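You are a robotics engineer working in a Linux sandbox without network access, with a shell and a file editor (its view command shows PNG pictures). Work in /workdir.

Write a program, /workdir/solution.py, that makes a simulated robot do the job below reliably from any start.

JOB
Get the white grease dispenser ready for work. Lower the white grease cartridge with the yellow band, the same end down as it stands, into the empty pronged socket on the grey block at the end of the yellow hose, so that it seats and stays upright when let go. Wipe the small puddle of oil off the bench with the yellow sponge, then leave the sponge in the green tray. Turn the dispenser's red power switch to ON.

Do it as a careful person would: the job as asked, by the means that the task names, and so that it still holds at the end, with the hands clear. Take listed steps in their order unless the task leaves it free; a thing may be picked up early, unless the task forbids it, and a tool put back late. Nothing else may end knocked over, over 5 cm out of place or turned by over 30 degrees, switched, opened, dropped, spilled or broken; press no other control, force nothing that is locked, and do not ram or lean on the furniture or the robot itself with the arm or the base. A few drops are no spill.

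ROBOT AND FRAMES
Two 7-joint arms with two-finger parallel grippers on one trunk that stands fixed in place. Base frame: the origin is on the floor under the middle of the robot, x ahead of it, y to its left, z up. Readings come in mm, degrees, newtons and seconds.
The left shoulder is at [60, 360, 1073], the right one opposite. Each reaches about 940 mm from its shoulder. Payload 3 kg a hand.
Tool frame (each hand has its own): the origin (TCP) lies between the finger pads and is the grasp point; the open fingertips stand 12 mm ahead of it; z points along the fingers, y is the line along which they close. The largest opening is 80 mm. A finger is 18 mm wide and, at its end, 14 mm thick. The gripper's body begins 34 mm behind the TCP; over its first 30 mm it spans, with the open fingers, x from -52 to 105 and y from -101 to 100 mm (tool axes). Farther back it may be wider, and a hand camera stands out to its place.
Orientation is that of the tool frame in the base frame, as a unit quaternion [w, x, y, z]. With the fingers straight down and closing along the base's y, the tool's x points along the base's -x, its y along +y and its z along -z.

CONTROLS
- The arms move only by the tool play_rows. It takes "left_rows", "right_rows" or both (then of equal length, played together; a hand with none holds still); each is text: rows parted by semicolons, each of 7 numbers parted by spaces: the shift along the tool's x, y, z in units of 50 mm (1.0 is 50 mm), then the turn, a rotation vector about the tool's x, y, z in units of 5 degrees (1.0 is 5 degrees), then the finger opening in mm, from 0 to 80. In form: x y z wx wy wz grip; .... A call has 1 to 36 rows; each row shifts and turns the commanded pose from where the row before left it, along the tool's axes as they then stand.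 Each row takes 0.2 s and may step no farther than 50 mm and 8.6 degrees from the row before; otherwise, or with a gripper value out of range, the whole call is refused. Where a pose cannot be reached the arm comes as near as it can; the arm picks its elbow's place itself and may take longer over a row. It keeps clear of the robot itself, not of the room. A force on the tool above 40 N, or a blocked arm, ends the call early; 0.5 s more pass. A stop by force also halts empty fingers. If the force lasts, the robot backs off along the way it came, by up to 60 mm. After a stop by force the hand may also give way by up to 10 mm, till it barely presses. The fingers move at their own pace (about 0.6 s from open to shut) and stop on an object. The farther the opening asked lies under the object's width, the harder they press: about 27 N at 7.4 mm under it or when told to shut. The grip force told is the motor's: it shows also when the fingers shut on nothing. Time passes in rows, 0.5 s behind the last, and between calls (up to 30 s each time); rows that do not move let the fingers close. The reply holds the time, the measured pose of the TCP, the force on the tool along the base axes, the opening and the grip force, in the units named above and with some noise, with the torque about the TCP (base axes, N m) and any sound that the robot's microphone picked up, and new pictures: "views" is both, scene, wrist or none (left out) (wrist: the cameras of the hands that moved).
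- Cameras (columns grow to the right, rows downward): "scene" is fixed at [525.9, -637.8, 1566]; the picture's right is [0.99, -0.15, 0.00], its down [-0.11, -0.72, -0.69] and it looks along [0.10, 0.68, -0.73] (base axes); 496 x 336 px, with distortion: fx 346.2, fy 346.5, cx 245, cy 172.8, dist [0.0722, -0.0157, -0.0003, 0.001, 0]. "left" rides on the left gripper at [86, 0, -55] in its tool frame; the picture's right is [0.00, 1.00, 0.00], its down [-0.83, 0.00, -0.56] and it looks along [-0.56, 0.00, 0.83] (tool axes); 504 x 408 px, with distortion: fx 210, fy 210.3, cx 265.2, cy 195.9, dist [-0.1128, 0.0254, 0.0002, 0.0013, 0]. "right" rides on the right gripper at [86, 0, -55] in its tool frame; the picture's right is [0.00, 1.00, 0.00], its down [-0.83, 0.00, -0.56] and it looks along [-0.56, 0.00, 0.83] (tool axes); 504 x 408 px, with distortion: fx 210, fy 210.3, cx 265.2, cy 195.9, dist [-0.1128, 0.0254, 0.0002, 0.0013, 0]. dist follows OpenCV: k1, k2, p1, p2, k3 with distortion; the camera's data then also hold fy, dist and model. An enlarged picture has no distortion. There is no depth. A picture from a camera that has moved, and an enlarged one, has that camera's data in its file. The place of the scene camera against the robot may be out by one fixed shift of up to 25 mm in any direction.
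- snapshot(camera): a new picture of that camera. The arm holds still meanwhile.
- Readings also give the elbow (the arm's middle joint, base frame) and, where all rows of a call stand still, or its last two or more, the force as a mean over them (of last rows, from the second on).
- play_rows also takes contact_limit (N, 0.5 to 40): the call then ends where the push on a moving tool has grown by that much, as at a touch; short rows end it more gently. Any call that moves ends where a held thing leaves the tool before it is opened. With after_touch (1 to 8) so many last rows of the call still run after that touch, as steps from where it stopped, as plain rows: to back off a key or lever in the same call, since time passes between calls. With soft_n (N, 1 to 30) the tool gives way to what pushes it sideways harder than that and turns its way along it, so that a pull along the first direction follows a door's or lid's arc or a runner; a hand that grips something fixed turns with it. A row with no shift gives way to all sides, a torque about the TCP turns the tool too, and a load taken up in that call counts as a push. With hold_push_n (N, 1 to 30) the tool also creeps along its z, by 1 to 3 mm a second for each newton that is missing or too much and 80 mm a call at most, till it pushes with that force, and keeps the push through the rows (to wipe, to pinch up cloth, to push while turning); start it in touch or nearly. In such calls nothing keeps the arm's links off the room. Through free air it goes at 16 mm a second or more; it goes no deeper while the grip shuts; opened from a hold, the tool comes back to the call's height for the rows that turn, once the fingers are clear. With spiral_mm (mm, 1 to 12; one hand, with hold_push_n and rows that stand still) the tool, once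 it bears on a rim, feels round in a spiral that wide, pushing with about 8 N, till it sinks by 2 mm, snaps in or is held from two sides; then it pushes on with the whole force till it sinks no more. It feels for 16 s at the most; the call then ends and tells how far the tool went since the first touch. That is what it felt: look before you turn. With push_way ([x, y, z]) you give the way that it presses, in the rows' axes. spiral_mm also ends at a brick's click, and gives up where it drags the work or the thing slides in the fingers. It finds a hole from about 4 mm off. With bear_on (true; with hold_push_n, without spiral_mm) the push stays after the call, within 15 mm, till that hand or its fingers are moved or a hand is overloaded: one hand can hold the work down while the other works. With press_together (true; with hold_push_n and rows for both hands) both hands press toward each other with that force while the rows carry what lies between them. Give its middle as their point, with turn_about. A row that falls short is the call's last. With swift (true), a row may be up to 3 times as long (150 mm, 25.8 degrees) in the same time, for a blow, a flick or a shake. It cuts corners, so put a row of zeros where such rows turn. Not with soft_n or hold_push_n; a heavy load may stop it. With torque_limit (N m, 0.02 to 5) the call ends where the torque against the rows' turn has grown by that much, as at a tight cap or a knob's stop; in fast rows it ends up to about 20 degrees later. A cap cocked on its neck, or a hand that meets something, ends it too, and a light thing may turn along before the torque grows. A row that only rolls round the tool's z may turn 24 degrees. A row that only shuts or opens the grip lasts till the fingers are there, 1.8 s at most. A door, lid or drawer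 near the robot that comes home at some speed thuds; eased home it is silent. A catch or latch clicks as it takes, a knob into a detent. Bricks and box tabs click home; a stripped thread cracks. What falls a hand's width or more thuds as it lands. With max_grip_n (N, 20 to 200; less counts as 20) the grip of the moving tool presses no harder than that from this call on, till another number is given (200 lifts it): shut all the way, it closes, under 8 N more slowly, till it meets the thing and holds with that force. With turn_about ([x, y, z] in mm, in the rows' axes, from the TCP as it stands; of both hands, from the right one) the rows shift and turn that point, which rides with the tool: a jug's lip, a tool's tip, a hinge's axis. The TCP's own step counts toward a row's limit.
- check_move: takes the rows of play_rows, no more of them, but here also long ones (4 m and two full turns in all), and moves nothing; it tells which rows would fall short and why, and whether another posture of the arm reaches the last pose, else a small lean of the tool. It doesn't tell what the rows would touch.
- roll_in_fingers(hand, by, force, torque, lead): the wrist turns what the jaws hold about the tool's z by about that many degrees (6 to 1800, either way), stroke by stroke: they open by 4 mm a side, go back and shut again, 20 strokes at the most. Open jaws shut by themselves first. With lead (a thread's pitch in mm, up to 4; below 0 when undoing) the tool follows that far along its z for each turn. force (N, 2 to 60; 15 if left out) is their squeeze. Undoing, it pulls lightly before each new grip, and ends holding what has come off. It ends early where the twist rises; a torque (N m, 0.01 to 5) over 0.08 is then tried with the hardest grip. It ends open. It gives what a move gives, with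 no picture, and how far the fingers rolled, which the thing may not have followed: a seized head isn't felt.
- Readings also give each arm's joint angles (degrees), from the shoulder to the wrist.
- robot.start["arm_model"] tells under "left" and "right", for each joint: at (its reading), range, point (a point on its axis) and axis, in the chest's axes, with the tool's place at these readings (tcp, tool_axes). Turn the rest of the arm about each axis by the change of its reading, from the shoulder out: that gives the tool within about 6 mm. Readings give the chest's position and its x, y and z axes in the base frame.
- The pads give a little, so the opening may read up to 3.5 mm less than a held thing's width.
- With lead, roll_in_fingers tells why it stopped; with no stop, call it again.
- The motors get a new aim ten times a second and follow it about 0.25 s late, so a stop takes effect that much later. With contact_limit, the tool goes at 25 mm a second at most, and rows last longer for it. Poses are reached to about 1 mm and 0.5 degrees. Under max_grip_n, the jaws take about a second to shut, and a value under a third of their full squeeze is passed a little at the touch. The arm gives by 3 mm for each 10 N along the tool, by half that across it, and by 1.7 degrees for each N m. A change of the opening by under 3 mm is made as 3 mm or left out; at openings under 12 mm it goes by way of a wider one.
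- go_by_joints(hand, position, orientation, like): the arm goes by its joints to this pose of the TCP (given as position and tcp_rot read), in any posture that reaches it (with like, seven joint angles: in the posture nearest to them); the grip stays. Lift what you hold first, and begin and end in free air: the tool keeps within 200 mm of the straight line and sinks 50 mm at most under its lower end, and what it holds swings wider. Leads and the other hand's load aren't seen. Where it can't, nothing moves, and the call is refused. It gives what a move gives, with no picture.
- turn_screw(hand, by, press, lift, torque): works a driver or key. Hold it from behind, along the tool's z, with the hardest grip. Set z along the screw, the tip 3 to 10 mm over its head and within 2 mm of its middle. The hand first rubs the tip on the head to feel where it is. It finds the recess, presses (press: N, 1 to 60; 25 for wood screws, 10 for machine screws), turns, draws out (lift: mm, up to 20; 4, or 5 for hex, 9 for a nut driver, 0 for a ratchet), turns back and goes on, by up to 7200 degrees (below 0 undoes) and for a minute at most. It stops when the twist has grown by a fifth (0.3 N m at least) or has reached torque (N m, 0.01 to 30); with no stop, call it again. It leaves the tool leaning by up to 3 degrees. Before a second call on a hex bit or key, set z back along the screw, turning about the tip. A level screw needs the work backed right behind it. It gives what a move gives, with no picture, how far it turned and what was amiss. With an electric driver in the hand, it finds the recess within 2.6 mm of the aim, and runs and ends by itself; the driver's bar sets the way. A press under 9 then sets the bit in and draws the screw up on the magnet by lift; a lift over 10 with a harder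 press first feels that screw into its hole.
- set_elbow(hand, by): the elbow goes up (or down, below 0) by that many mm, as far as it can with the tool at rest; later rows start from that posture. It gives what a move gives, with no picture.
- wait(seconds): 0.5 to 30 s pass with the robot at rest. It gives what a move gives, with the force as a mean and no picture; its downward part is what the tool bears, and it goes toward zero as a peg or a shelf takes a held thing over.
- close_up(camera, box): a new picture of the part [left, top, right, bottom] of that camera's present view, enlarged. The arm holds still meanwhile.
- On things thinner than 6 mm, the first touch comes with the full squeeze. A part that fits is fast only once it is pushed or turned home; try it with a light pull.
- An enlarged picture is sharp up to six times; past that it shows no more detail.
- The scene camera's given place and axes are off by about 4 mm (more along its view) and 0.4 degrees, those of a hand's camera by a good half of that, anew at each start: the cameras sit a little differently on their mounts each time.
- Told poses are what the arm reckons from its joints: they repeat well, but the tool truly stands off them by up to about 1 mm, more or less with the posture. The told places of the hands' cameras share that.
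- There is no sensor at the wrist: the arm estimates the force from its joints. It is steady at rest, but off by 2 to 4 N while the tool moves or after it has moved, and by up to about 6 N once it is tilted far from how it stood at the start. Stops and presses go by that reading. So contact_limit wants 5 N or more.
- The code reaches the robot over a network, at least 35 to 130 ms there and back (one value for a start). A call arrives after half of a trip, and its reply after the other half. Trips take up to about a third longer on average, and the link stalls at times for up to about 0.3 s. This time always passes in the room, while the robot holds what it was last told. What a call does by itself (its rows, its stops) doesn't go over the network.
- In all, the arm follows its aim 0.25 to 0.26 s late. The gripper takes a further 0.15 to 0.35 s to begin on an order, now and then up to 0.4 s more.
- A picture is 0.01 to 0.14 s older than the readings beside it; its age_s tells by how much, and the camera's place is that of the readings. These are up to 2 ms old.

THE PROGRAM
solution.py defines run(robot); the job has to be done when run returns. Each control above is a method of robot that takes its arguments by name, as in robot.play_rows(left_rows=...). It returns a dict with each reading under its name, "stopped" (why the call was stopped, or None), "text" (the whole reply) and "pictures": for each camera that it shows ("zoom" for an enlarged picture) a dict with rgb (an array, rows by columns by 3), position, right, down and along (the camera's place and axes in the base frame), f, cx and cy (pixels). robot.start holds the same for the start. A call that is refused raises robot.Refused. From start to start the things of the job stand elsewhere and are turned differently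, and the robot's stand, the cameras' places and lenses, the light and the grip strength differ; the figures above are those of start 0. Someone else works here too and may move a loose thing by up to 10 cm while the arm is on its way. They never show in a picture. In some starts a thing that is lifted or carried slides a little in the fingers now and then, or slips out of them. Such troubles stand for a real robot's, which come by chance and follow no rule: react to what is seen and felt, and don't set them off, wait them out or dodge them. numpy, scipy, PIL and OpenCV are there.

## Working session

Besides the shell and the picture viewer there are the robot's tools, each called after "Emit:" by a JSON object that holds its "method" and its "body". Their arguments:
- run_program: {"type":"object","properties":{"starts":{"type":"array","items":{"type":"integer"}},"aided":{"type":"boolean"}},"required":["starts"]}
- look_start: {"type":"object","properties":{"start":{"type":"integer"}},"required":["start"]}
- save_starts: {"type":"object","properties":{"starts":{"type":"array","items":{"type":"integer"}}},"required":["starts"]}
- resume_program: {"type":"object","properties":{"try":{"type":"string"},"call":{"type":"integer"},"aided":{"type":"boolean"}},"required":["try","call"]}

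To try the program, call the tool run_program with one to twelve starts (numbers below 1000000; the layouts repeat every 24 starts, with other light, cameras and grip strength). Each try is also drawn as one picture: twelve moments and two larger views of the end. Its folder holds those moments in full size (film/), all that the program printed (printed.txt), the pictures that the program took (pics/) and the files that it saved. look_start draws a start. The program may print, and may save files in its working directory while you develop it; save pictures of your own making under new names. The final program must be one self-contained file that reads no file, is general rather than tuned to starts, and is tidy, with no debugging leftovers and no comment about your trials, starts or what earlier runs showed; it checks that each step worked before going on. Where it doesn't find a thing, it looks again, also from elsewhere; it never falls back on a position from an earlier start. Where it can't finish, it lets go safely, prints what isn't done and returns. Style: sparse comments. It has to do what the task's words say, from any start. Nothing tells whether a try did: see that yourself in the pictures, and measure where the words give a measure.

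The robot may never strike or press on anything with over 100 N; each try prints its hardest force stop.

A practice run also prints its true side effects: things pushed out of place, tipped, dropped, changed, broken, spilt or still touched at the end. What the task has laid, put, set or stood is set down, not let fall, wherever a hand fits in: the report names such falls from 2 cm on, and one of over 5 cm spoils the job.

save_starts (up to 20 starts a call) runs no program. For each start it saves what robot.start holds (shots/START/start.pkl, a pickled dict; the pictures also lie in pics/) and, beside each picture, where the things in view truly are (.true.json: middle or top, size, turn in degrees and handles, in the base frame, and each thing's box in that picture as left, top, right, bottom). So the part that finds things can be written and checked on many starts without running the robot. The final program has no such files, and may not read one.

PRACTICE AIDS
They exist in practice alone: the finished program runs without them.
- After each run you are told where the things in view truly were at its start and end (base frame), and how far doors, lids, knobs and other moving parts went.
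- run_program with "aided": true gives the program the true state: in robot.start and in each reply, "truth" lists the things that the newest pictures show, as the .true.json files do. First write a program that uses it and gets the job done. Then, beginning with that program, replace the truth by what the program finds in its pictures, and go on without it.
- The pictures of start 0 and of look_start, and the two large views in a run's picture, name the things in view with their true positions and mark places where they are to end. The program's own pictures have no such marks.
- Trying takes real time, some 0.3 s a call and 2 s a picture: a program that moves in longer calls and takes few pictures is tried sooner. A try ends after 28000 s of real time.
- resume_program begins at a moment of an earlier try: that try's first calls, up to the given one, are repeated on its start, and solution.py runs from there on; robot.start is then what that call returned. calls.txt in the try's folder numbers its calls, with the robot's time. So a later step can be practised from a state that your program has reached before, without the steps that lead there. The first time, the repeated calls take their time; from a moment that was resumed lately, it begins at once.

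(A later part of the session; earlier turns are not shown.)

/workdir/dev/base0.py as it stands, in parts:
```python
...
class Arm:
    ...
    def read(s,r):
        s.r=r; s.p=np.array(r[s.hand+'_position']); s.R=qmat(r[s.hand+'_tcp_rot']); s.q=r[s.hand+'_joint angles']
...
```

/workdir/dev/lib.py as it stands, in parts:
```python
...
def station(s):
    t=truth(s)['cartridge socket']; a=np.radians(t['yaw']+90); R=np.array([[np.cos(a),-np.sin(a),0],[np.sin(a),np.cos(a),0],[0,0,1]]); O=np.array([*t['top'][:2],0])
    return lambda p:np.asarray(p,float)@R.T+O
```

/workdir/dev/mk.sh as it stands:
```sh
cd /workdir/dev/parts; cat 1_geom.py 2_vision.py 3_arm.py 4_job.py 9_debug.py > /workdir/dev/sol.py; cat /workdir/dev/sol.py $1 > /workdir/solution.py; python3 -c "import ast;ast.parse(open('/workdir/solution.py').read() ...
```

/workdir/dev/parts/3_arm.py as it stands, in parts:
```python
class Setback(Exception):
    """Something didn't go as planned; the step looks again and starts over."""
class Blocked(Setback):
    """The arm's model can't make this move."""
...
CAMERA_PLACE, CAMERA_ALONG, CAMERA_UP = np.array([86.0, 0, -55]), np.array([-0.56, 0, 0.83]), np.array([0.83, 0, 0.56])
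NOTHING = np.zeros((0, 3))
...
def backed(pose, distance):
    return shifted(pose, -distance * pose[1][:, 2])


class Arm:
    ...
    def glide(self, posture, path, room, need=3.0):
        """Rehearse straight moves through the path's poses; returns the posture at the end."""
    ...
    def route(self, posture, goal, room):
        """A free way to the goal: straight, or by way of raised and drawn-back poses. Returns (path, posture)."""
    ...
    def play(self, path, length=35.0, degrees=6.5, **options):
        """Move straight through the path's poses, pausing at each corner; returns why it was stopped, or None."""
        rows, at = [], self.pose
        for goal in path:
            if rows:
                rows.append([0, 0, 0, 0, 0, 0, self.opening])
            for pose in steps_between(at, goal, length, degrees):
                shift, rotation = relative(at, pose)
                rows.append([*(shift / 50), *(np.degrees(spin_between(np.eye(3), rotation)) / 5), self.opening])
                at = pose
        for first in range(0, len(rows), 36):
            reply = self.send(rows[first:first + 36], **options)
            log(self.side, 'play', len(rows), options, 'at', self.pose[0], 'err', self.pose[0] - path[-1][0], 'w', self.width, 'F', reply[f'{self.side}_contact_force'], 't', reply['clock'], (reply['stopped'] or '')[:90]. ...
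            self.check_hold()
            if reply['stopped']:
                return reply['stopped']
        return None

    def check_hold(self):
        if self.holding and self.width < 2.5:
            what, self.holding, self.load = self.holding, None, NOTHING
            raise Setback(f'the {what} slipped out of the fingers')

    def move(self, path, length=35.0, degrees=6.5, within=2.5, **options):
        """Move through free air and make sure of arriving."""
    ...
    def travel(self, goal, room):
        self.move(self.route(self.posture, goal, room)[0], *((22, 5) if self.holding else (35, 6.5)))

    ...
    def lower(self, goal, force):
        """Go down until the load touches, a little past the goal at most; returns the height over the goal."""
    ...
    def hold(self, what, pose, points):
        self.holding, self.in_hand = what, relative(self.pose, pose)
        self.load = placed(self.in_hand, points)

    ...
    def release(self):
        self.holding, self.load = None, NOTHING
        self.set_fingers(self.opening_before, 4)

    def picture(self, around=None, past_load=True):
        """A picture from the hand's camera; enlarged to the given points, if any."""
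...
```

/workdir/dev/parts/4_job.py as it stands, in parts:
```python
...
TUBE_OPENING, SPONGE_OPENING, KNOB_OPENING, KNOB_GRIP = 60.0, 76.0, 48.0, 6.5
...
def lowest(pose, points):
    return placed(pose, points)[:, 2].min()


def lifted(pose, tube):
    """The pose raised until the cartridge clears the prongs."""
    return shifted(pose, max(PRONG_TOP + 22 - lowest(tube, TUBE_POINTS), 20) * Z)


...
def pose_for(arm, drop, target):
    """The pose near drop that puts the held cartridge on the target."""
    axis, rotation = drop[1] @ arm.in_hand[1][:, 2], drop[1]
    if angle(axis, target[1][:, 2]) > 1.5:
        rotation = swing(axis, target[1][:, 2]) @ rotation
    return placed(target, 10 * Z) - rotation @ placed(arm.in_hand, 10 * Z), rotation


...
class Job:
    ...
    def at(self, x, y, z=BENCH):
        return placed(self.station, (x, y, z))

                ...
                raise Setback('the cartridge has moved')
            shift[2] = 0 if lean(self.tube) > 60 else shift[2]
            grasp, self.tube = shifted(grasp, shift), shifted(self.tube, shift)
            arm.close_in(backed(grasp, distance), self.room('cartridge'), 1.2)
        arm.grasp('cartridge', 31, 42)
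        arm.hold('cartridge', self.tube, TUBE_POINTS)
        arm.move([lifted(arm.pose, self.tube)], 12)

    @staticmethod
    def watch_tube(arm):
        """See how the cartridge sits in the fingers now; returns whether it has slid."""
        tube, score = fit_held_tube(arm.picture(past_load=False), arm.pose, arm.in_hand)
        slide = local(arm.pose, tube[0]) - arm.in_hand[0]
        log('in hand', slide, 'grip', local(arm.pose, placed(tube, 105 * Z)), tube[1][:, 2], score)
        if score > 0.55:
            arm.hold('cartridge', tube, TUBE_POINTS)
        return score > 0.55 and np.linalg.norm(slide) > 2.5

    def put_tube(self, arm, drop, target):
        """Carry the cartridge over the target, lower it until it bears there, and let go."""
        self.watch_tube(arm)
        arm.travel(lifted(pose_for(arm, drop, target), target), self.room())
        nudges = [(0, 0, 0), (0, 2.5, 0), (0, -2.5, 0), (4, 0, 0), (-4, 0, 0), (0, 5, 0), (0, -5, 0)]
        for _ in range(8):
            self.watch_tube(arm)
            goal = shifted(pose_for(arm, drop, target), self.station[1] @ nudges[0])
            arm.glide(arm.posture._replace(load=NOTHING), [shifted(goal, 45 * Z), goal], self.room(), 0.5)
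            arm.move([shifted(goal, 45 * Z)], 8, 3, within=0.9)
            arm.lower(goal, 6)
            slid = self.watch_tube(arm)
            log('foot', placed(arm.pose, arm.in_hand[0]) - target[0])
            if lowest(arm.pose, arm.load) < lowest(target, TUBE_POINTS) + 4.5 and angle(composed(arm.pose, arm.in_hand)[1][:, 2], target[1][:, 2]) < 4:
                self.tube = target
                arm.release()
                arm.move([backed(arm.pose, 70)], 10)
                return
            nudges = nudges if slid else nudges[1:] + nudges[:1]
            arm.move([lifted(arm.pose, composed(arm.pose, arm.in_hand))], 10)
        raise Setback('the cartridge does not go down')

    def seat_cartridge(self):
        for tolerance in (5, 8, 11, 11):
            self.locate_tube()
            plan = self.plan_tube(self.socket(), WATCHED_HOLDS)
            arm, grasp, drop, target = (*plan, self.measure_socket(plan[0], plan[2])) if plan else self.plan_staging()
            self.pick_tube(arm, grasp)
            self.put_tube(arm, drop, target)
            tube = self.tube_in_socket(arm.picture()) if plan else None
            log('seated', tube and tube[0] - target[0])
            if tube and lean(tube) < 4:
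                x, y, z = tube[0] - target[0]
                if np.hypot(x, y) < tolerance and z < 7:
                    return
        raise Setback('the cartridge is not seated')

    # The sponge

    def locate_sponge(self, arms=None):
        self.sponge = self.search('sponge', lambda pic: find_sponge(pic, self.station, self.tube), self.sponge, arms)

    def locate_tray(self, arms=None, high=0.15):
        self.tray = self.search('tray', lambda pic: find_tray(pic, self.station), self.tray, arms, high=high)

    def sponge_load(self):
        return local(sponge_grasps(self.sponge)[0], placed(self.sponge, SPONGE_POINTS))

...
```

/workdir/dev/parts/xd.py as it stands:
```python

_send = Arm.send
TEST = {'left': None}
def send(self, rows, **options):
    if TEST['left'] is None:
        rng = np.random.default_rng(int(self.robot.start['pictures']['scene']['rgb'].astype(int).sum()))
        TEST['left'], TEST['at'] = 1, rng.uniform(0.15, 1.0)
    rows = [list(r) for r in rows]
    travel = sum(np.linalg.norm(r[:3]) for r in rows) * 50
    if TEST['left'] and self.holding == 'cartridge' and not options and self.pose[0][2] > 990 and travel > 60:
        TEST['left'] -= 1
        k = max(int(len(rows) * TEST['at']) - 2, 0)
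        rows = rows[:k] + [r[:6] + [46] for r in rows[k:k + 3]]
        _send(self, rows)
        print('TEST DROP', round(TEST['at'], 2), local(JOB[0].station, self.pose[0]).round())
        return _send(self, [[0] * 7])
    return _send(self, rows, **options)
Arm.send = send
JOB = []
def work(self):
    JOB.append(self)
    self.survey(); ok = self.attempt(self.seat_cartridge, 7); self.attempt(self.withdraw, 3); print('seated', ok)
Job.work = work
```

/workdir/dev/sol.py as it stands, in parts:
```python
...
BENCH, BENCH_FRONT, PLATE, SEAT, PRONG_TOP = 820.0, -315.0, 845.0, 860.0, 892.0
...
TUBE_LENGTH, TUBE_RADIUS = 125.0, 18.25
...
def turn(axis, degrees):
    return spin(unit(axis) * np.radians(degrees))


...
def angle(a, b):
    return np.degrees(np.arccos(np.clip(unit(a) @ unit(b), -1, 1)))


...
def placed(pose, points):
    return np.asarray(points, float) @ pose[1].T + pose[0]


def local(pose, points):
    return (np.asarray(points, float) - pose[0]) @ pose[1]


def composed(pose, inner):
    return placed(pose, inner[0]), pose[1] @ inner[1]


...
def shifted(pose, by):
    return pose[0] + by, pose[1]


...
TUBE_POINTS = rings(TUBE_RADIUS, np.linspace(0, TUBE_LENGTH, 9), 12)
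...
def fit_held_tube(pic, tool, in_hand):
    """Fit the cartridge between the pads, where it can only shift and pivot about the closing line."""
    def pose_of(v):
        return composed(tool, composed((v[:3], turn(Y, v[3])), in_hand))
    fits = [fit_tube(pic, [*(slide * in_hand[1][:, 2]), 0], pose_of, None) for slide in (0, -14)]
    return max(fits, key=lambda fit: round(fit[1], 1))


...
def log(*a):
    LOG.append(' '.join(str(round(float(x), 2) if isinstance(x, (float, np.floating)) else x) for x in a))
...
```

View /workdir/runs/016_start125/film.png

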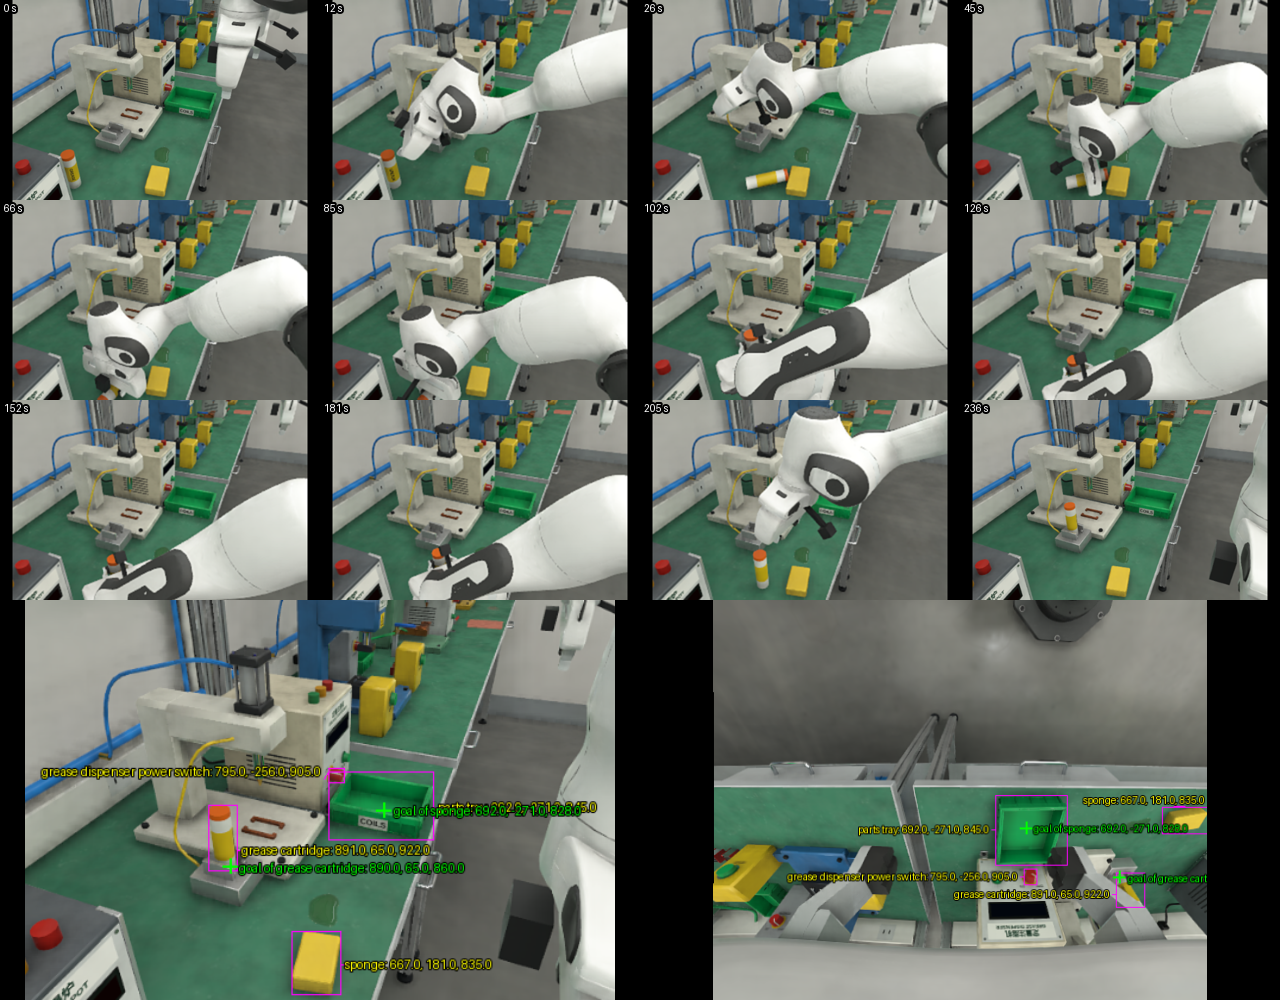

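```bash
cd /workdir; sed -n '/TEST DROP/,$p' runs/016_start121/log.txt | grep -v '  pic' | cut -c1-140 | grep -v 'closing in\|fingers' | head -60; for s in 120 122; do echo == $s; grep 'found\|plan\|foot\|seated' runs/016_start$s/log.txt | cut -c1-150; done
```

```text
>>> TEST DROP 0.46 [  11.  145. 1021.]
left play 25 {} at [ 454.3  820.8 1020.5] err [-95.12 109.73   0.34] w 0.0 F [0.7, 1.9, 0.3] t 30.3  
   at attempt:1584 > seat_cartridge:1281 > put_tube:1256 > travel:903 > move:895 > play:883 > check_hold:891
left play 5 {'contact_limit': 10} at [ 446.1  796.7 1063.3] err [-0.47 -0.03 -0.34] w 60.3 F [2.1, 1.4, -1.4] t 34.5  
left play 4 {} at [ 320.5  836.  1079.6] err [ 0.41 -0.68  0.85] w 60.3 F [0.6, 0.7, 1.1] t 35.9  
in socket [  0.   0. 860.] [0. 0. 1.] 0.0
left play 2 {} at [ 342.3  800.3 1050.5] err [-0.53  1.17 -0.08] w 60.3 F [-0.5, 0.1, -0.5] t 37.3  
found cartridge [428.32 848.21 838.25] [ 12.49 183.05 838.25] 135.89 [-0.72  0.7   0.  ]
plan left grasp [-0.3   0.29 -0.91] x [ 0.65 -0.63 -0.42] drop [ 0.38 -0.19 -0.91] to [197.99 778.82 838.25] [ 0.9  -0.44  0.  ]
left play 13 {} at [403.4 871.4 914.6] err [-0.15 -0.83  0.22] w 60.3 F [0.6, -0.4, -0.4] t 43.3  
left play 4 {} at [390.3 884.9 878. ] err [ 0.01  0.35 -0.13] w 60.3 F [-0.4, 0.0, 1.8] t 44.9  
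left play 4 {} at [377.8 895.8 841.9] err [ 0.1  -0.35  0.02] w 60.3 F [1.2, 0.8, 0.7] t 46.6  
left play 8 {} at [378.  896.2 936.2] err [ 0.3 -0.5  0.7] w 35.1 F [-0.8, -0.5, -2.1] t 50.7  
in hand [0. 0. 0.] grip [-31.57   0.33  18.23] [-0.72  0.7   0.  ] 0.0
left play 45 {} at [228.2 682.4 954.9] err [-31.28 -65.81  19.28] w 35.1 F [0.4, 0.4, -1.2] t 58.9  
left play 45 {} at [259.3 748.3 935.2] err [-0.18  0.09 -0.42] w 35.1 F [1.1, -0.2, -0.2] t 61.3  
in hand [-0.  0. -0.] grip [-31.57   0.33  18.23] [ 0.9  -0.44  0.  ] 0.0
left play 7 {} at [259.7 748.7 886.2] err [ 0.22  0.49 -0.42] w 35.1 F [0.4, -0.9, 0.1] t 63.5  
left play 13 {'contact_limit': 6} at [258.7 747.4 841.7] err [-0.78 -0.81  7.08] w 35.1 F [0.4, -0.4, -0.9] t 66.8 stopped in row 13 (left h
in hand [ 0. -0. -0.] grip [-31.57   0.33  18.23] [ 0.9  -0.44  0.  ] 0.0
foot [-0.71 -0.68  0.04]
left play 7 {} at [232.9 761.3 904.9] err [ 0.58 -0.08 -0.02] w 60.1 F [0.3, -0.8, -0.2] t 71.0  
seated None
left play 15 {} at [ 198.7  670.3 1050.3] err [ 0.04  0.2  -0.28] w 60.1 F [0.4, 0.3, -1.3] t 74.7  
found cartridge [198.2  778.06 838.25] [-199.9   296.06  838.25] -25.46 [ 0.9  -0.43  0.  ]
plan left grasp [-0.31  0.15 -0.94] x [-0.85  0.4   0.34] drop [ 0.88  0.32 -0.34] to [548.86 709.88 860.  ] [0. 0. 1.]
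left play 9 {} at [505.2 692.  982.2] err [ 0.26 -1.9   1.09] w 60.1 F [-0.9, 0.5, 0.0] t 77.7  
socket [548.95 710.68   3.2 ] 45.38
left play 10 {} at [319.5 720.6 917. ] err [-0.34  0.46 -0.18] w 60.1 F [0.4, 0.9, 0.0] t 81.5  
left play 4 {} at [307.  724.4 879.9] err [-0.04 -0.53  0.3 ] w 60.1 F [-0.2, -1.1, -1.3] t 83.1  
left play 4 {} at [295.1 731.6 841.7] err [-0.12  0.33 -0.31] w 60.1 F [-0.1, 0.0, -0.2] t 84.8  
left play 8 {} at [295.3 731.4 935.2] err [ 0.  -0.2 -0.4] w 35.9 F [-0.1, 1.1, -2.7] t 88.2  
in hand [ 0.46  0.91 -0.57] grip [1.09 0.57 4.44] [ 0.9  -0.43 -0.01] 0.95
>>> seat_cartridge: no free way
   at attempt:1584 > seat_cartridge:1281 > put_tube:1256 > travel:903 > route:864
in hand [-0.04  0.11  0.24] grip [1.07 0.69 4.63] [ 0.9  -0.43 -0.01] 0.95
left play 2 {} at [295.  731.  955.1] err [-0.3 -0.4 -0.1] w 35.9 F [-0.6, 0.1, -1.2] t 90.1  
in hand [ 0.36 -0.14 -0.13] grip [1.4  0.55 4.57] [ 0.9  -0.43 -0.01] 0.95
left play 5 {} at [400.  712.  935.6] err [-0.97  1.59  0.35] w 35.9 F [0.3, 0.6, -1.6] t 92.9  
in hand [-0.68 -0.29  0.12] grip [0.73 0.26 4.68] [ 0.9  -0.43 -0.01] 0.95
left play 7 {} at [401.9 709.8 886.2] err [ 1.35 -1.13 -0.39] w 35.9 F [-0.3, 0.1, -2.8] t 96.0  
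left play 1 {} at [401.  710.7 886.9] err [ 0.45 -0.23  0.31] w 35.9 F [0.7, -0.4, -2.0] t 96.8  
left play 14 {'contact_limit': 6} at [400.5 711.4 841.5] err [-0.05  0.47  6.91] w 35.9 F [-0.9, 0.4, 0.4] t 100.2 stopped in row 14 (left h
in hand [ 0.58  0.38 -0.78] grip [1.04 0.65 4.68] [ 0.9  -0.43 -0.01] 0.98
foot [-0.14  0.92  0.46]
left play 7 {} at [422.1 701.  907.3] err [ 0.33 -0.36 -0.  ] w 59.8 F [-0.6, 0.7, -0.9] t 104.8  
left play 5 {'contact_limit': 10} at [436.9 693.5 954.4] err [-0.61 -0.19  0.1 ] w 59.8 F [0.9, 1.1, -0.4] t 107.4  
left play 14 {} at [ 286.2  661.  1050.2] err [ 0.35  0.94 -0.38] w 59.8 F [1.5, 1.2, 0.2] t 110.8  
found cartridge [303.52 758.3  838.25] [-139.51  207.49  838.25] -25.09 [ 0.91 -0.42  0.  ]
plan left grasp [-0.31  0.15 -0.94] x [-0.85  0.4   0.34] drop [ 0.88  0.32 -0.34] to [548.91 710.36 860.  ] [0. 0. 1.]
left play 7 {} at [504.4 694.  981.8] err [-0.6  -0.38  0.69] w 59.8 F [-0.1, -0.1, 0.2] t 113.5  
socket [549.21 711.42   3.27] 45.5
left play 10 {} at [425.2 701.1 917. ] err [-0.34 -0.06 -0.18] w 59.8 F [0.5, -0.5, 1.1] t 117.2  
left play 4 {} at [411.8 706.7 879.3] err [-0.47  0.57 -0.3 ] w 59.8 F [1.1, -0.2, 1.6] t 118.8  
left play 4 {} at [400.7 711.8 841.7] err [ 0.52 -0.33 -0.31] w 59.8 F [0.6, 1.0, 0.3] t 120.4  
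left play 8 {} at [400.6 711.8 936.1] err [-0.3 -0.1  0.2] w 35.9 F [-0.1, 0.0, -2.7] t 124.0  
in hand [-0.25  0.66 -0.56] grip [1.05 0.54 5.03] [ 0.91 -0.42 -0.01] 0.95
>>> seat_cartridge: no free way
   at attempt:1584 > seat_cartridge:1281 > put_tube:1256 > travel:903 > route:864
in hand [-0.07  0.    0.18] grip [0.97 0.54 5.23] [ 0.91 -0.42 -0.01] 0.95
== 120
found cartridge [804.26 220.38 820.  ] [-85.09 109.68 820.  ] 0.0 [0. 0. 1.]
plan left grasp [ 0.63 -0.11 -0.77] x [-0.75  0.13 -0.64] drop [ 0.56 -0.32 -0.77] to [889.41 110.74 860.  ] [0. 0. 1.]
found cartridge [839.95 192.04 838.25] [-49.27  81.43 838.25] 86.31 [0.06 1.   0.  ]
plan left grasp [ 0.  0. -1.] x [0.06 1.   0.  ] drop [ 0.64 -0.77  0.  ] to [769.13 260.52 820.  ] [0. 0. 1.]
foot [ 0.45 -0.86 -1.04]
seated None
found cartridge [767.61 253.61 820.  ] [-121.53  143.09  820.  ] 0.0 [0. 0. 1.]
plan left grasp [ 0.63 -0.11 -0.77] x [-0.75  0.13 -0.64] drop [ 0.56 -0.32 -0.77] to [889.34 110.68 860.  ] [0. 0. 1.]
foot [ 0.51  0.24 -0.56]
seated [ 1.33  0.55 -1.8 ]
>>> seated True
== 122
found cartridge [822.07 311.48 820.  ] [-115.59  249.12  820.  ] 0.0 [0. 0. 1.]
plan left grasp [ 0.85  0.15 -0.5 ] x [-0.49 -0.09 -0.87] drop [ 0.81 -0.3  -0.5 ] to [938.21  62.63 860.  ] [0. 0. 1.]
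found cartridge [830.34 267.62 838.25] [-105.63  202.8   838.25] -100.0 [-0.17 -0.98  0.  ]
plan left grasp [-0. -0. -1.] x [-0.17 -0.98  0.  ] drop [ 0.77 -0.64  0.  ] to [816.02 244.79 820.  ] [0. 0. 1.]
foot [ 1.3  -1.04 18.17]
foot [ 0.72 -0.21 16.73]
foot [-0.39  3.12 11.46]
foot [-0.85  2.7  16.99]
foot [-0.93 -0.87 11.55]
foot [-1.44 -1.89  4.7 ]
seated None
found cartridge [817.54 241.96 820.  ] [-118.48  177.17  820.  ] 0.0 [0. 0. 1.]
plan left grasp [ 0.66 -0.56 -0.5 ] x [-0.38  0.32 -0.87] drop [ 0.81 -0.3  -0.5 ] to [936.39  65.04 860.  ] [0. 0. 1.]
foot [-1.38  1.03 -3.18]
seated [-1.25  0.79 -3.24]
>>> seated True
```

```bash
cd /workdir; sed -n '/drop \[ 0.77 -0.64/,$p' runs/016_start122/log.txt | cut -c1-120 | grep -v 'closing in\|fingers' | head -32; cat dev/kv.py
```

```text
plan left grasp [-0. -0. -1.] x [-0.17 -0.98  0.  ] drop [ 0.77 -0.64  0.  ] to [816.02 244.79 820.  ] [0. 0. 1.]
left play 15 {} at [813.7 174.  923. ] err [-0.13 -0.06  0.75] w 60.0 F [0.4, -0.9, -0.3] t 39.9  
  pic 11
left play 4 {} at [815.1 168.9 882.4] err [0.05 0.03 0.15] w 60.0 F [0.5, -1.3, 0.4] t 41.5  
  pic 12
left play 4 {} at [814.7 168.6 841.3] err [-0.04  0.27 -0.95] w 60.0 F [1.1, -0.1, 0.0] t 43.1  
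left play 8 {} at [814.3 168.9 936.5] err [-0.5  0.5  1.1] w 34.8 F [-0.1, -1.1, -1.6] t 47.1  
  pic 13
in hand [-4.07  2.09 -7.78] grip [ 5.96  2.06 -0.21] [-0.17 -0.98 -0.04] 0.97
left play 22 {} at [ 818.   246.2 1013.4] err [0.31 0.07 0.34] w 34.8 F [2.9, -1.1, 0.7] t 52.3  
  pic 14
in hand [ 9.58 -0.52  4.4 ] grip [15.48  1.54 -4.64] [-0.06  0.05  1.  ] 0.95
left play 8 {} at [820.5 243.6 953.3] err [ 0.45  0.05 -1.02] w 34.8 F [2.9, -0.4, 1.5] t 54.7  
left play 1 {} at [820.2 243.4 954.5] err [ 0.15 -0.15  0.18] w 34.8 F [3.3, -0.1, 1.4] t 55.5  
left play 14 {'contact_limit': 6} at [820.2 243.2 922.3] err [ 0.15 -0.35 19.98] w 34.8 F [2.6, -1.8, 3.1] t 58.2 stoppe
left play 5 {'contact_limit': 6} at [820.2 243.5 922.3] err [ 0.15 -0.05 19.98] w 34.8 F [2.2, -2.1, 3.8] t 59.3 stopped
  pic 15
in hand [ 5.25 -0.01  1.2 ] grip [20.48  1.52 -7.24] [-0.03  0.02  1.  ] 0.91
foot [ 1.3  -1.04 18.17]
left play 8 {} at [819.6 243.8 998.9] err [-0.6   0.3   0.09] w 34.8 F [3.2, -1.8, 1.1] t 61.7  
  pic 16
in hand [-2.8   0.06 -0.43] grip [17.83  1.58 -5.82] [-0.01  0.01  1.  ] 0.91
left play 6 {} at [820.7 243.6 952.3] err [0.06 0.47 0.46] w 34.8 F [0.7, -1.2, 1.1] t 63.7  
left play 14 {'contact_limit': 6} at [820.9 243.  922.8] err [ 0.26 -0.13 22.96] w 34.8 F [1.2, -0.9, 2.0] t 66.2 stoppe
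left play 6 {'contact_limit': 6} at [820.9 243.  922.8] err [ 0.26 -0.13 22.96] w 34.8 F [0.7, -1.1, 2.3] t 67.3 stopped
  pic 17
in hand [ 0.79 -0.25  0.51] grip [18.56  1.33 -6.04] [-0.  0.  1.] 0.91
foot [ 0.72 -0.21 16.73]
left play 8 {} at [ 821.   243.2 1000.7] err [0.1  0.2  0.53] w 34.8 F [2.0, -1.5, 1.1] t 69.7  
  pic 18
in hand [-0.1  -0.   -0.47] grip [18.51  1.32 -5.82] [ 0. -0.  1.] 0.91
left play 7 {} at [820.7 245.9 950. ] err [ 0.26  0.43 -1.15] w 34.8 F [2.1, -0.9, 0.8] t 71.9  
import sys, pickle, glob, numpy as np, cv2
from lib import *
import sol
from sol import *
def kept(n):
    n=str(n).split('.'); d=glob.glob(f'/workdir/runs/{int(n[0]):03d}_start{n[1] if len(n)>1 else "*"}')[0]
    return pickle.load(open(d+'/kept.pkl','rb'))
def P(k): return Picture(*k)
def dots(im,pic,pts,col=(255,0,255),k=1):
    for p in pic.project(pts):
        cv2.circle(im,tuple(np.round((p+.5)*k-.5).astype(int)),1,col,-1)
def up(k,f=1): 
    im=np.ascontiguousarray(np.asarray(k[0]['rgb'],np.uint8)); return cv2.resize(im,None,fx=f,fy=f,interpolation=cv2.INTER_CUBIC)
if __name__=='__main__':
    ims=[]
    for a in sys.argv[1:]:
        if '.' in a: K=kept(a); run=a; continue
        i=int(a); im=up(K[i]); im=cv2.resize(im,(504,408)); cv2.putText(im,f'{run}:{i}',(5,20),0,0.7,(255,0,255),2); ims.append(im)
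    save('/tmp/v.png',grid(ims,min(3,len(ims))))
```

```bash
cd /workdir/dev; python3 kv.py 16.122 11 12 13 14 15 16
```

```text
(no output)
```

View /tmp/v.png

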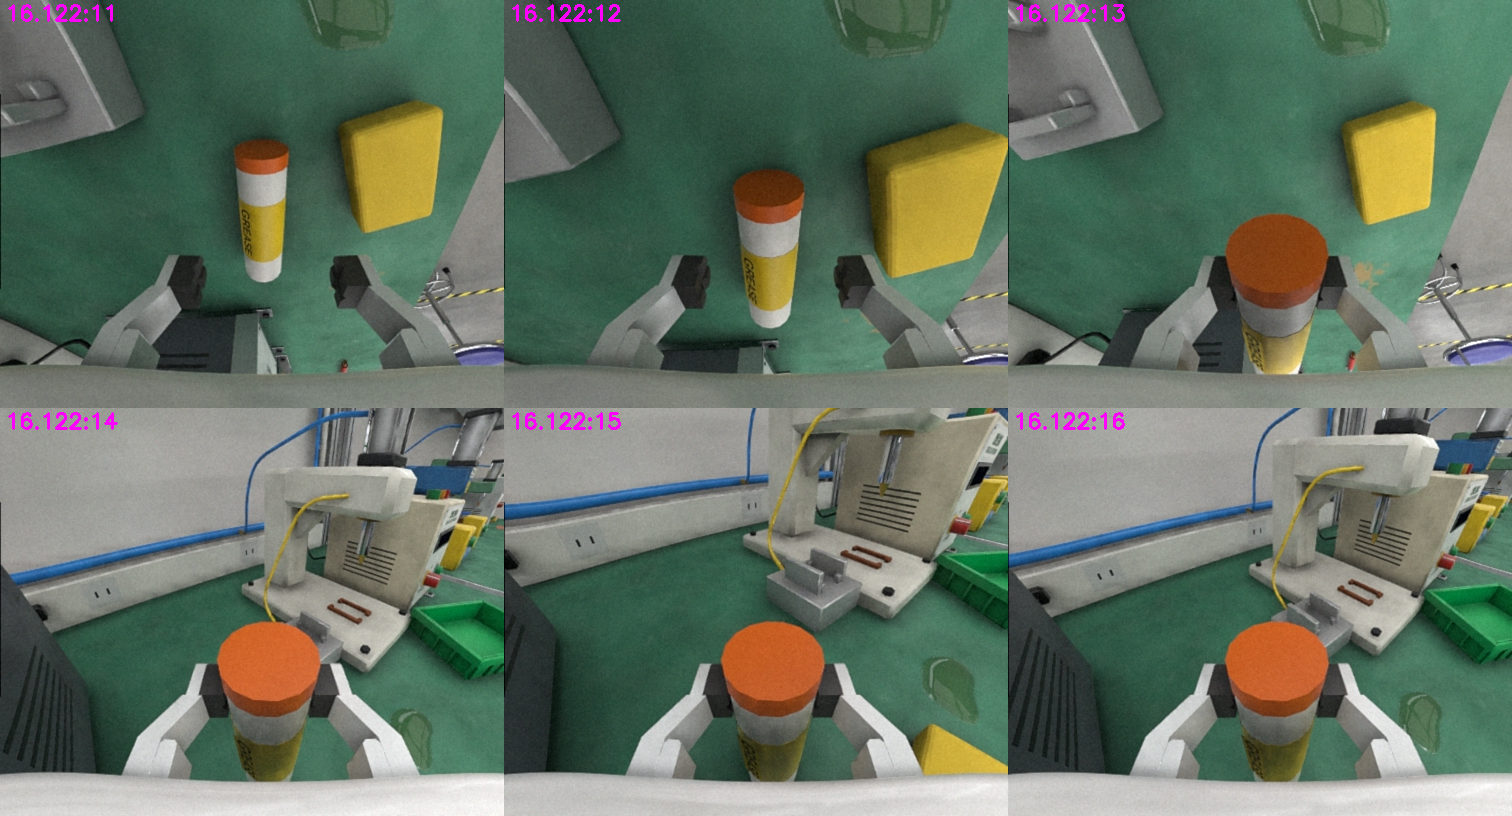

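```bash
cd /workdir/dev; python3 - <<'E'
p='parts/4_job.py'; s=open(p).read()
old=s[s.index("    @staticmethod\n    def watch_tube"):s.index("    def seat_cartridge")]
new='''    @staticmethod
    def watch_tube(arm):
        """See how the cartridge sits in the fingers, unless the camera looks along it; returns whether it has slid."""
        if not 35 < angle(local(arm.in_hand, CAMERA_PLACE) - TUBE_LENGTH / 2 * Z, Z) < 140:
            return False
        tube, score = fit_held_tube(arm.picture(past_load=False), arm.pose, arm.in_hand)
        slide = local(arm.pose, tube[0]) - arm.in_hand[0]
        log('in hand', slide, 'grip', local(arm.pose, placed(tube, 105 * Z)), tube[1][:, 2], score)
        if score > 0.55:
            arm.hold('cartridge', tube, TUBE_POINTS)
        return score > 0.55 and np.linalg.norm(slide) > 2.5

    def carry_tube(self, arm, drop, target):
        """Bring the cartridge over the target, turned about its axis if need be; returns the pose to let go at."""
        room = self.room()
        self.watch_tube(arm)
        for by in (0, 12, -12, 25, -25, 45, -45):
            pose = pose_for(arm, (drop[0], turn(target[1][:, 2], by) @ drop[1]), target)
            with contextlib.suppress(Blocked):
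                posture = arm.route(arm.posture, lifted(pose, target), room)[1]
                arm.glide(posture._replace(opening=TUBE_OPENING, load=NOTHING), [pose, backed(pose, 70)], room, 1.0)
                log('carry', by)
                arm.travel(lifted(pose, target), room)
                return pose
        raise Blocked('no way to set the cartridge down')

    def put_tube(self, arm, drop, target):
        """Carry the cartridge over the target, lower it until it bears there, and let go."""
        drop = self.carry_tube(arm, drop, target)
        bearing_height = lowest(target, TUBE_POINTS) + (8 if target[0][2] > PLATE else 28)
        nudges = [(0, 0, 0), (0, 2.5, 0), (0, -2.5, 0), (4, 0, 0), (-4, 0, 0), (0, 5, 0), (0, -5, 0)]
        for _ in range(8):
            self.watch_tube(arm)
            goal = shifted(pose_for(arm, drop, target), self.station[1] @ nudges[0])
            arm.glide(arm.posture._replace(load=NOTHING), [shifted(goal, 45 * Z), goal], self.room(), 0.5)
            arm.move([shifted(goal, 45 * Z)], 8, 3, within=0.9)
            arm.lower(goal, 6)
            slid = self.watch_tube(arm)
            tube = composed(arm.pose, arm.in_hand)
            log('foot', tube[0] - target[0])
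            if lowest(tube, TUBE_POINTS) < bearing_height and angle(tube[1][:, 2], target[1][:, 2]) < 4:
                self.tube = target
                arm.release()
                arm.move([backed(arm.pose, 70)], 10)
                return
            nudges = nudges if slid else nudges[1:] + nudges[:1]
            arm.move([lifted(arm.pose, tube)], 10)
        raise Setback('the cartridge does not go down')

'''
s=s.replace(old,new)
open(p,'w').write(s)
p='parts/3_arm.py'; s=open(p).read()
s=s.replace("""            self.check_hold()
""","""            self.check_hold(reply['stopped'] or '')
""")
s=s.replace("""    def check_hold(self):
        if self.holding and self.width < 2.5:""","""    def check_hold(self, stopped):
        if self.holding and (self.width < 2.5 or 'left the tool' in stopped):""")
open(p,'w').write(s)
E
sed -i "s/self.pose\[0\]\[2\] > 990 and travel > 60/self.pose[0][2] > 990 and travel > 60 and self.width > 20/" parts/xd.py
sh mk.sh xd.py
```

```text
(no output)
```

Emit:
{"method": "run_program", "body": {"starts": [128,129,130,131,132,133,134,135]}}

```text
start 128: the program ran to its end; ended at 54 s after 43 calls; force stops 0; side effects: none; picture: runs/017_start128/film.png
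truly, at the start (base frame, mm): grease cartridge middle [874.0, 185.0, 882.0], turned 99.0 degrees; cartridge socket top [890.0, 65.0, 860.0], turned -90.0 degrees; sponge middle [670.0, 180.0, 835.0]; parts tray middle [674.0, -117.0, 845.0], turned 176.0 degrees; grease dispenser power switch middle [795.0, -256.0, 905.0], turned to 0.0 degrees (shut 0.0, open 90.0); grease dispenser grease nozzle middle [890.0, -80.0, 1025.0], slid to -0.0 (shut 0.0, open 77.0); solder pot power switch middle [795.0, 470.0, 905.0], turned to 0.0 degrees (shut 0.0, open 90.0); grease dispenser dose button middle [801.0, -344.0, 905.0], slid to -0.0 (shut 0.0, open 2.0); coil bench right drawer middle [709.0, -220.0, 721.0], slid to 0.0 (shut 0.0, open 336.0)
truly, at the end (base frame, mm): grease cartridge middle [883.0, 196.0, 838.0], turned 1.0 degrees; cartridge socket top [890.0, 65.0, 860.0], turned -90.0 degrees; sponge middle [670.0, 180.0, 835.0]; parts tray middle [674.0, -117.0, 845.0], turned 176.0 degrees; grease dispenser power switch middle [795.0, -256.0, 905.0], turned to 0.0 degrees (shut 0.0, open 90.0)
truly, parts that move: grease dispenser power switch turns from 0 (shut) to 90 (open) degrees: 0 at the start, 0 to 0 on the way, 0 at the end; grease dispenser grease nozzle slides from 0 (shut) to 77 (open) mm: -0 at the start, -0 to -0 on the way, -0 at the end; solder pot power switch turns from 0 (shut) to 90 (open) degrees: 0 at the start, 0 to 0 on the way, 0 at the end; grease dispenser dose button slides from 0 (shut) to 2 (open) mm: -0 at the start, -0 to -0 on the way, -0 at the end; coil bench right drawer slides from 0 (shut) to 336 (open) mm: 0 at the start, 0 to 0 on the way, 0 at the end
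TEST DROP 0.9 [   1.    3. 1018.]
seat_cartridge: the cartridge slipped out of the fingers
seat_cartridge: no grasp reaches the cartridge
seat_cartridge: no grasp reaches the cartridge
seat_cartridge: no grasp reaches the cartridge
seat_cartridge: no grasp reaches the cartridge
seat_cartridge: no grasp reaches the cartridge
seat_cartridge: no grasp reaches the cartridge
seated False

start 129: the program ran to its end; ended at 108 s after 98 calls; force stops 0; side effects: none; picture: runs/017_start129/film.png
truly, at the start (base frame, mm): grease cartridge middle [864.0, 262.0, 882.0], turned -179.0 degrees; cartridge socket top [890.0, 65.0, 860.0], turned -90.0 degrees; sponge middle [670.0, 180.0, 835.0]; parts tray middle [674.0, -246.0, 845.0], turned 46.0 degrees; grease dispenser power switch middle [795.0, -256.0, 905.0], turned to 0.0 degrees (shut 0.0, open 90.0); solder pot power switch middle [795.0, 470.0, 905.0], turned to 0.0 degrees (shut 0.0, open 90.0); grease dispenser dose button middle [801.0, -344.0, 905.0], slid to -0.0 (shut 0.0, open 2.0); grease dispenser grease nozzle middle [890.0, -80.0, 1025.0], slid to -0.0 (shut 0.0, open 77.0); coil bench right drawer middle [709.0, -220.0, 721.0], slid to 0.0 (shut 0.0, open 336.0)
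truly, at the end (base frame, mm): grease cartridge middle [891.0, 66.0, 922.0], turned 146.0 degrees; cartridge socket top [890.0, 65.0, 860.0], turned -90.0 degrees; sponge middle [670.0, 180.0, 835.0]; parts tray middle [674.0, -246.0, 845.0], turned 46.0 degrees; grease dispenser power switch middle [795.0, -256.0, 905.0], turned to 0.0 degrees (shut 0.0, open 90.0)
truly, parts that move: grease dispenser power switch turns from 0 (shut) to 90 (open) degrees: 0 at the start, 0 to 0 on the way, 0 at the end; solder pot power switch turns from 0 (shut) to 90 (open) degrees: 0 at the start, 0 to 0 on the way, 0 at the end; grease dispenser dose button slides from 0 (shut) to 2 (open) mm: -0 at the start, -0 to -0 on the way, -0 at the end; grease dispenser grease nozzle slides from 0 (shut) to 77 (open) mm: -0 at the start, -0 to -0 on the way, -0 at the end; coil bench right drawer slides from 0 (shut) to 336 (open) mm: 0 at the start, 0 to 0 on the way, 0 at the end
seat_cartridge: the cartridge slipped out of the fingers
TEST DROP 0.97 [  -2.    2. 1020.]
seated True

start 130: the program ran to its end; ended at 101 s after 64 calls; force stops 0; side effects: none; picture: runs/017_start130/film.png
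truly, at the start (base frame, mm): grease cartridge middle [773.0, 388.0, 882.0], turned -125.0 degrees; cartridge socket top [890.0, 115.0, 860.0], turned -90.0 degrees; sponge middle [670.0, 230.0, 835.0]; parts tray middle [655.0, -286.0, 845.0], turned 14.0 degrees; grease dispenser power switch middle [795.0, -206.0, 905.0], turned to 0.0 degrees (shut 0.0, open 90.0); grease dispenser dose button middle [801.0, -294.0, 905.0], slid to -0.0 (shut 0.0, open 2.0); grease dispenser grease nozzle middle [890.0, -30.0, 1025.0], slid to -0.0 (shut 0.0, open 77.0); solder pot power switch middle [795.0, 520.0, 905.0], turned to 0.0 degrees (shut 0.0, open 90.0)
truly, at the end (base frame, mm): grease cartridge middle [890.0, 117.0, 922.0], turned -70.0 degrees; cartridge socket top [890.0, 115.0, 860.0], turned -90.0 degrees; sponge middle [670.0, 230.0, 835.0]; parts tray middle [655.0, -286.0, 845.0], turned 14.0 degrees; grease dispenser power switch middle [795.0, -206.0, 905.0], turned to 0.0 degrees (shut 0.0, open 90.0)
truly, parts that move: grease dispenser power switch turns from 0 (shut) to 90 (open) degrees: 0 at the start, 0 to 0 on the way, 0 at the end; grease dispenser dose button slides from 0 (shut) to 2 (open) mm: -0 at the start, -0 to -0 on the way, -0 at the end; grease dispenser grease nozzle slides from 0 (shut) to 77 (open) mm: -0 at the start, -0 to -0 on the way, -0 at the end; solder pot power switch turns from 0 (shut) to 90 (open) degrees: 0 at the start, 0 to 0 on the way, 0 at the end; coil bench right drawer slides from 0 (shut) to 336 (open) mm: 0 at the start, 0 to 0 on the way, 0 at the end
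TEST DROP 0.73 [ -25.   59. 1020.]
seat_cartridge: the cartridge slipped out of the fingers
seated True

start 131: the program ran to its end; ended at 65 s after 47 calls; force stops 0; side effects: none; picture: runs/017_start131/film.png
truly, at the start (base frame, mm): grease cartridge middle [738.0, 247.0, 882.0], turned 42.0 degrees; cartridge socket top [890.0, 65.0, 860.0], turned -90.0 degrees; sponge middle [670.0, 180.0, 835.0]; parts tray middle [685.0, -228.0, 845.0], turned -105.0 degrees; grease dispenser power switch middle [795.0, -256.0, 905.0], turned to 0.0 degrees (shut 0.0, open 90.0); grease dispenser dose button middle [801.0, -344.0, 905.0], slid to -0.0 (shut 0.0, open 2.0); grease dispenser grease nozzle middle [890.0, -80.0, 1025.0], slid to -0.0 (shut 0.0, open 77.0); solder pot power switch middle [795.0, 470.0, 905.0], turned to 0.0 degrees (shut 0.0, open 90.0); coil bench right drawer middle [709.0, -220.0, 721.0], slid to 0.0 (shut 0.0, open 336.0)
truly, at the end (base frame, mm): grease cartridge middle [886.0, 67.0, 922.0], turned 126.0 degrees; cartridge socket top [890.0, 65.0, 860.0], turned -90.0 degrees; sponge middle [670.0, 180.0, 835.0]; parts tray middle [685.0, -228.0, 845.0], turned -105.0 degrees; grease dispenser power switch middle [795.0, -256.0, 905.0], turned to 0.0 degrees (shut 0.0, open 90.0)
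truly, parts that move: grease dispenser power switch turns from 0 (shut) to 90 (open) degrees: 0 at the start, 0 to 0 on the way, 0 at the end; grease dispenser dose button slides from 0 (shut) to 2 (open) mm: -0 at the start, -0 to -0 on the way, -0 at the end; grease dispenser grease nozzle slides from 0 (shut) to 77 (open) mm: -0 at the start, -0 to -0 on the way, -0 at the end; solder pot power switch turns from 0 (shut) to 90 (open) degrees: 0 at the start, 0 to 0 on the way, 0 at the end; coil bench right drawer slides from 0 (shut) to 336 (open) mm: 0 at the start, 0 to 0 on the way, 0 at the end
TEST DROP 0.3 [ -93.  118. 1019.]
seat_cartridge: the cartridge slipped out of the fingers
seated True

start 132: the program ran to its end; ended at 148 s after 129 calls; force stops 0; side effects: none; picture: runs/017_start132/film.png
truly, at the start (base frame, mm): grease cartridge middle [732.0, 168.0, 882.0], turned -89.0 degrees; cartridge socket top [890.0, 65.0, 860.0], turned -90.0 degrees; sponge middle [670.0, 180.0, 835.0]; parts tray middle [689.0, -321.0, 845.0], turned -9.0 degrees; grease dispenser power switch middle [795.0, -256.0, 905.0], turned to 0.0 degrees (shut 0.0, open 90.0); grease dispenser dose button middle [801.0, -344.0, 905.0], slid to -0.0 (shut 0.0, open 2.0); grease dispenser grease nozzle middle [890.0, -80.0, 1025.0], slid to -0.0 (shut 0.0, open 77.0); coil bench right drawer middle [709.0, -220.0, 721.0], slid to 0.0 (shut 0.0, open 336.0)
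truly, at the end (base frame, mm): grease cartridge middle [890.0, 66.0, 922.0], turned -124.0 degrees; cartridge socket top [890.0, 65.0, 860.0], turned -90.0 degrees; sponge middle [670.0, 180.0, 835.0]; parts tray middle [689.0, -321.0, 845.0], turned -9.0 degrees; grease dispenser power switch middle [795.0, -256.0, 905.0], turned to 0.0 degrees (shut 0.0, open 90.0)
truly, parts that move: grease dispenser power switch turns from 0 (shut) to 90 (open) degrees: 0 at the start, 0 to 0 on the way, 0 at the end; grease dispenser dose button slides from 0 (shut) to 2 (open) mm: -0 at the start, -0 to -0 on the way, -0 at the end; grease dispenser grease nozzle slides from 0 (shut) to 77 (open) mm: -0 at the start, -0 to -0 on the way, -0 at the end; coil bench right drawer slides from 0 (shut) to 336 (open) mm: 0 at the start, 0 to 0 on the way, 0 at the end; solder pot power switch turns from 0 (shut) to 90 (open) degrees: 0 at the start, 0 to 0 on the way, 0 at the end
TEST DROP 0.77 [ -33.   24. 1020.]
seat_cartridge: the cartridge slipped out of the fingers
seat_cartridge: the cartridge does not go down
seated True

start 133: the program ran to its end; ended at 57 s after 46 calls; force stops 0; side effects: none; picture: runs/017_start133/film.png
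truly, at the start (base frame, mm): grease cartridge middle [780.0, 181.0, 882.0], turned -157.0 degrees; cartridge socket top [840.0, 15.0, 860.0], turned -90.0 degrees; sponge middle [620.0, 130.0, 835.0]; parts tray middle [596.0, -271.0, 845.0], turned -174.0 degrees; grease dispenser power switch middle [745.0, -306.0, 905.0], turned to 0.0 degrees (shut 0.0, open 90.0); grease dispenser grease nozzle middle [840.0, -130.0, 1025.0], slid to -0.0 (shut 0.0, open 77.0); solder pot power switch middle [745.0, 420.0, 905.0], turned to 0.0 degrees (shut 0.0, open 90.0); grease dispenser dose button middle [751.0, -394.0, 905.0], slid to -0.0 (shut 0.0, open 2.0)
truly, at the end (base frame, mm): grease cartridge middle [841.0, 16.0, 922.0], turned -171.0 degrees; cartridge socket top [840.0, 15.0, 860.0], turned -90.0 degrees; sponge middle [620.0, 130.0, 835.0]; parts tray middle [596.0, -271.0, 845.0], turned -174.0 degrees; grease dispenser power switch middle [745.0, -306.0, 905.0], turned to 0.0 degrees (shut 0.0, open 90.0); solder pot power switch middle [745.0, 420.0, 905.0], turned to 0.0 degrees (shut 0.0, open 90.0); grease dispenser dose button middle [751.0, -394.0, 905.0], slid to -0.0 (shut 0.0, open 2.0)
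truly, parts that move: grease dispenser power switch turns from 0 (shut) to 90 (open) degrees: 0 at the start, 0 to 0 on the way, 0 at the end; grease dispenser grease nozzle slides from 0 (shut) to 77 (open) mm: -0 at the start, -0 to -0 on the way, -0 at the end; solder pot power switch turns from 0 (shut) to 90 (open) degrees: 0 at the start, 0 to 0 on the way, 0 at the end; grease dispenser dose button slides from 0 (shut) to 2 (open) mm: -0 at the start, -0 to -0 on the way, -0 at the end; coil bench right drawer slides from 0 (shut) to 336 (open) mm: 0 at the start, 0 to 0 on the way, 0 at the end
TEST DROP 0.16 [ -40.  111. 1021.]
seat_cartridge: the cartridge slipped out of the fingers
seated True

start 134: the program ran to its end; ended at 135 s after 80 calls; force stops 0; side effects: none; picture: runs/017_start134/film.png
truly, at the start (base frame, mm): grease cartridge middle [375.0, 785.0, 882.0], turned -49.0 degrees; cartridge socket top [583.0, 605.0, 860.0], turned -45.0 degrees; sponge middle [347.0, 530.0, 835.0]; parts tray middle [624.0, 255.0, 845.0], turned 87.0 degrees; grease dispenser power switch middle [743.0, 310.0, 905.0], turned to 0.0 degrees (shut 0.0, open 90.0); grease dispenser grease nozzle middle [686.0, 502.0, 1025.0], slid to -0.0 (shut 0.0, open 77.0); grease dispenser dose button middle [809.0, 252.0, 905.0], slid to -0.0 (shut 0.0, open 2.0)
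truly, at the end (base frame, mm): grease cartridge middle [582.0, 605.0, 922.0], turned 50.0 degrees; cartridge socket top [583.0, 605.0, 860.0], turned -45.0 degrees; sponge middle [347.0, 530.0, 835.0]; parts tray middle [624.0, 255.0, 845.0], turned 87.0 degrees; grease dispenser power switch middle [743.0, 310.0, 905.0], turned to 0.0 degrees (shut 0.0, open 90.0); grease dispenser grease nozzle middle [686.0, 502.0, 1025.0], slid to -0.0 (shut 0.0, open 77.0)
truly, parts that move: grease dispenser power switch turns from 0 (shut) to 90 (open) degrees: 0 at the start, 0 to 0 on the way, 0 at the end; grease dispenser grease nozzle slides from 0 (shut) to 77 (open) mm: -0 at the start, -0 to -0 on the way, -0 at the end; grease dispenser dose button slides from 0 (shut) to 2 (open) mm: -0 at the start, -0 to -0 on the way, -0 at the end; solder pot power switch turns from 0 (shut) to 90 (open) degrees: 0 at the start, 0 to 0 on the way, 0 at the end; coil bench right drawer slides from 0 (shut) to 336 (open) mm: 0 at the start, 0 to 0 on the way, 0 at the end
TEST DROP 0.92 [ -56.   23. 1120.]
seat_cartridge: the cartridge slipped out of the fingers
seated True

start 135: the program ran to its end; ended at 63 s after 48 calls; force stops 0; side effects: none; picture: runs/017_start135/film.png
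truly, at the start (base frame, mm): grease cartridge middle [737.0, 282.0, 882.0], turned -106.0 degrees; cartridge socket top [890.0, 65.0, 860.0], turned -90.0 degrees; sponge middle [670.0, 180.0, 835.0]; parts tray middle [634.0, -157.0, 845.0], turned 90.0 degrees; grease dispenser power switch middle [795.0, -256.0, 905.0], turned to 0.0 degrees (shut 0.0, open 90.0); grease dispenser grease nozzle middle [890.0, -80.0, 1025.0], slid to -0.0 (shut 0.0, open 77.0); grease dispenser dose button middle [801.0, -344.0, 905.0], slid to -0.0 (shut 0.0, open 2.0)
truly, at the end (base frame, mm): grease cartridge middle [891.0, 66.0, 922.0], turned -132.0 degrees; cartridge socket top [890.0, 65.0, 860.0], turned -90.0 degrees; sponge middle [670.0, 180.0, 835.0]; parts tray middle [634.0, -157.0, 845.0], turned 90.0 degrees; grease dispenser power switch middle [795.0, -256.0, 905.0], turned to 0.0 degrees (shut 0.0, open 90.0)
truly, parts that move: grease dispenser power switch turns from 0 (shut) to 90 (open) degrees: 0 at the start, 0 to 0 on the way, 0 at the end; grease dispenser grease nozzle slides from 0 (shut) to 77 (open) mm: -0 at the start, -0 to -0 on the way, -0 at the end; grease dispenser dose button slides from 0 (shut) to 2 (open) mm: -0 at the start, -0 to -0 on the way, -0 at the end; solder pot power switch turns from 0 (shut) to 90 (open) degrees: 0 at the start, 0 to 0 on the way, 0 at the end; coil bench right drawer slides from 0 (shut) to 336 (open) mm: 0 at the start, 0 to 0 on the way, 0 at the end
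TEST DROP 0.35 [ -94.  135. 1020.]
seat_cartridge: the cartridge slipped out of the fingers
seated True
```

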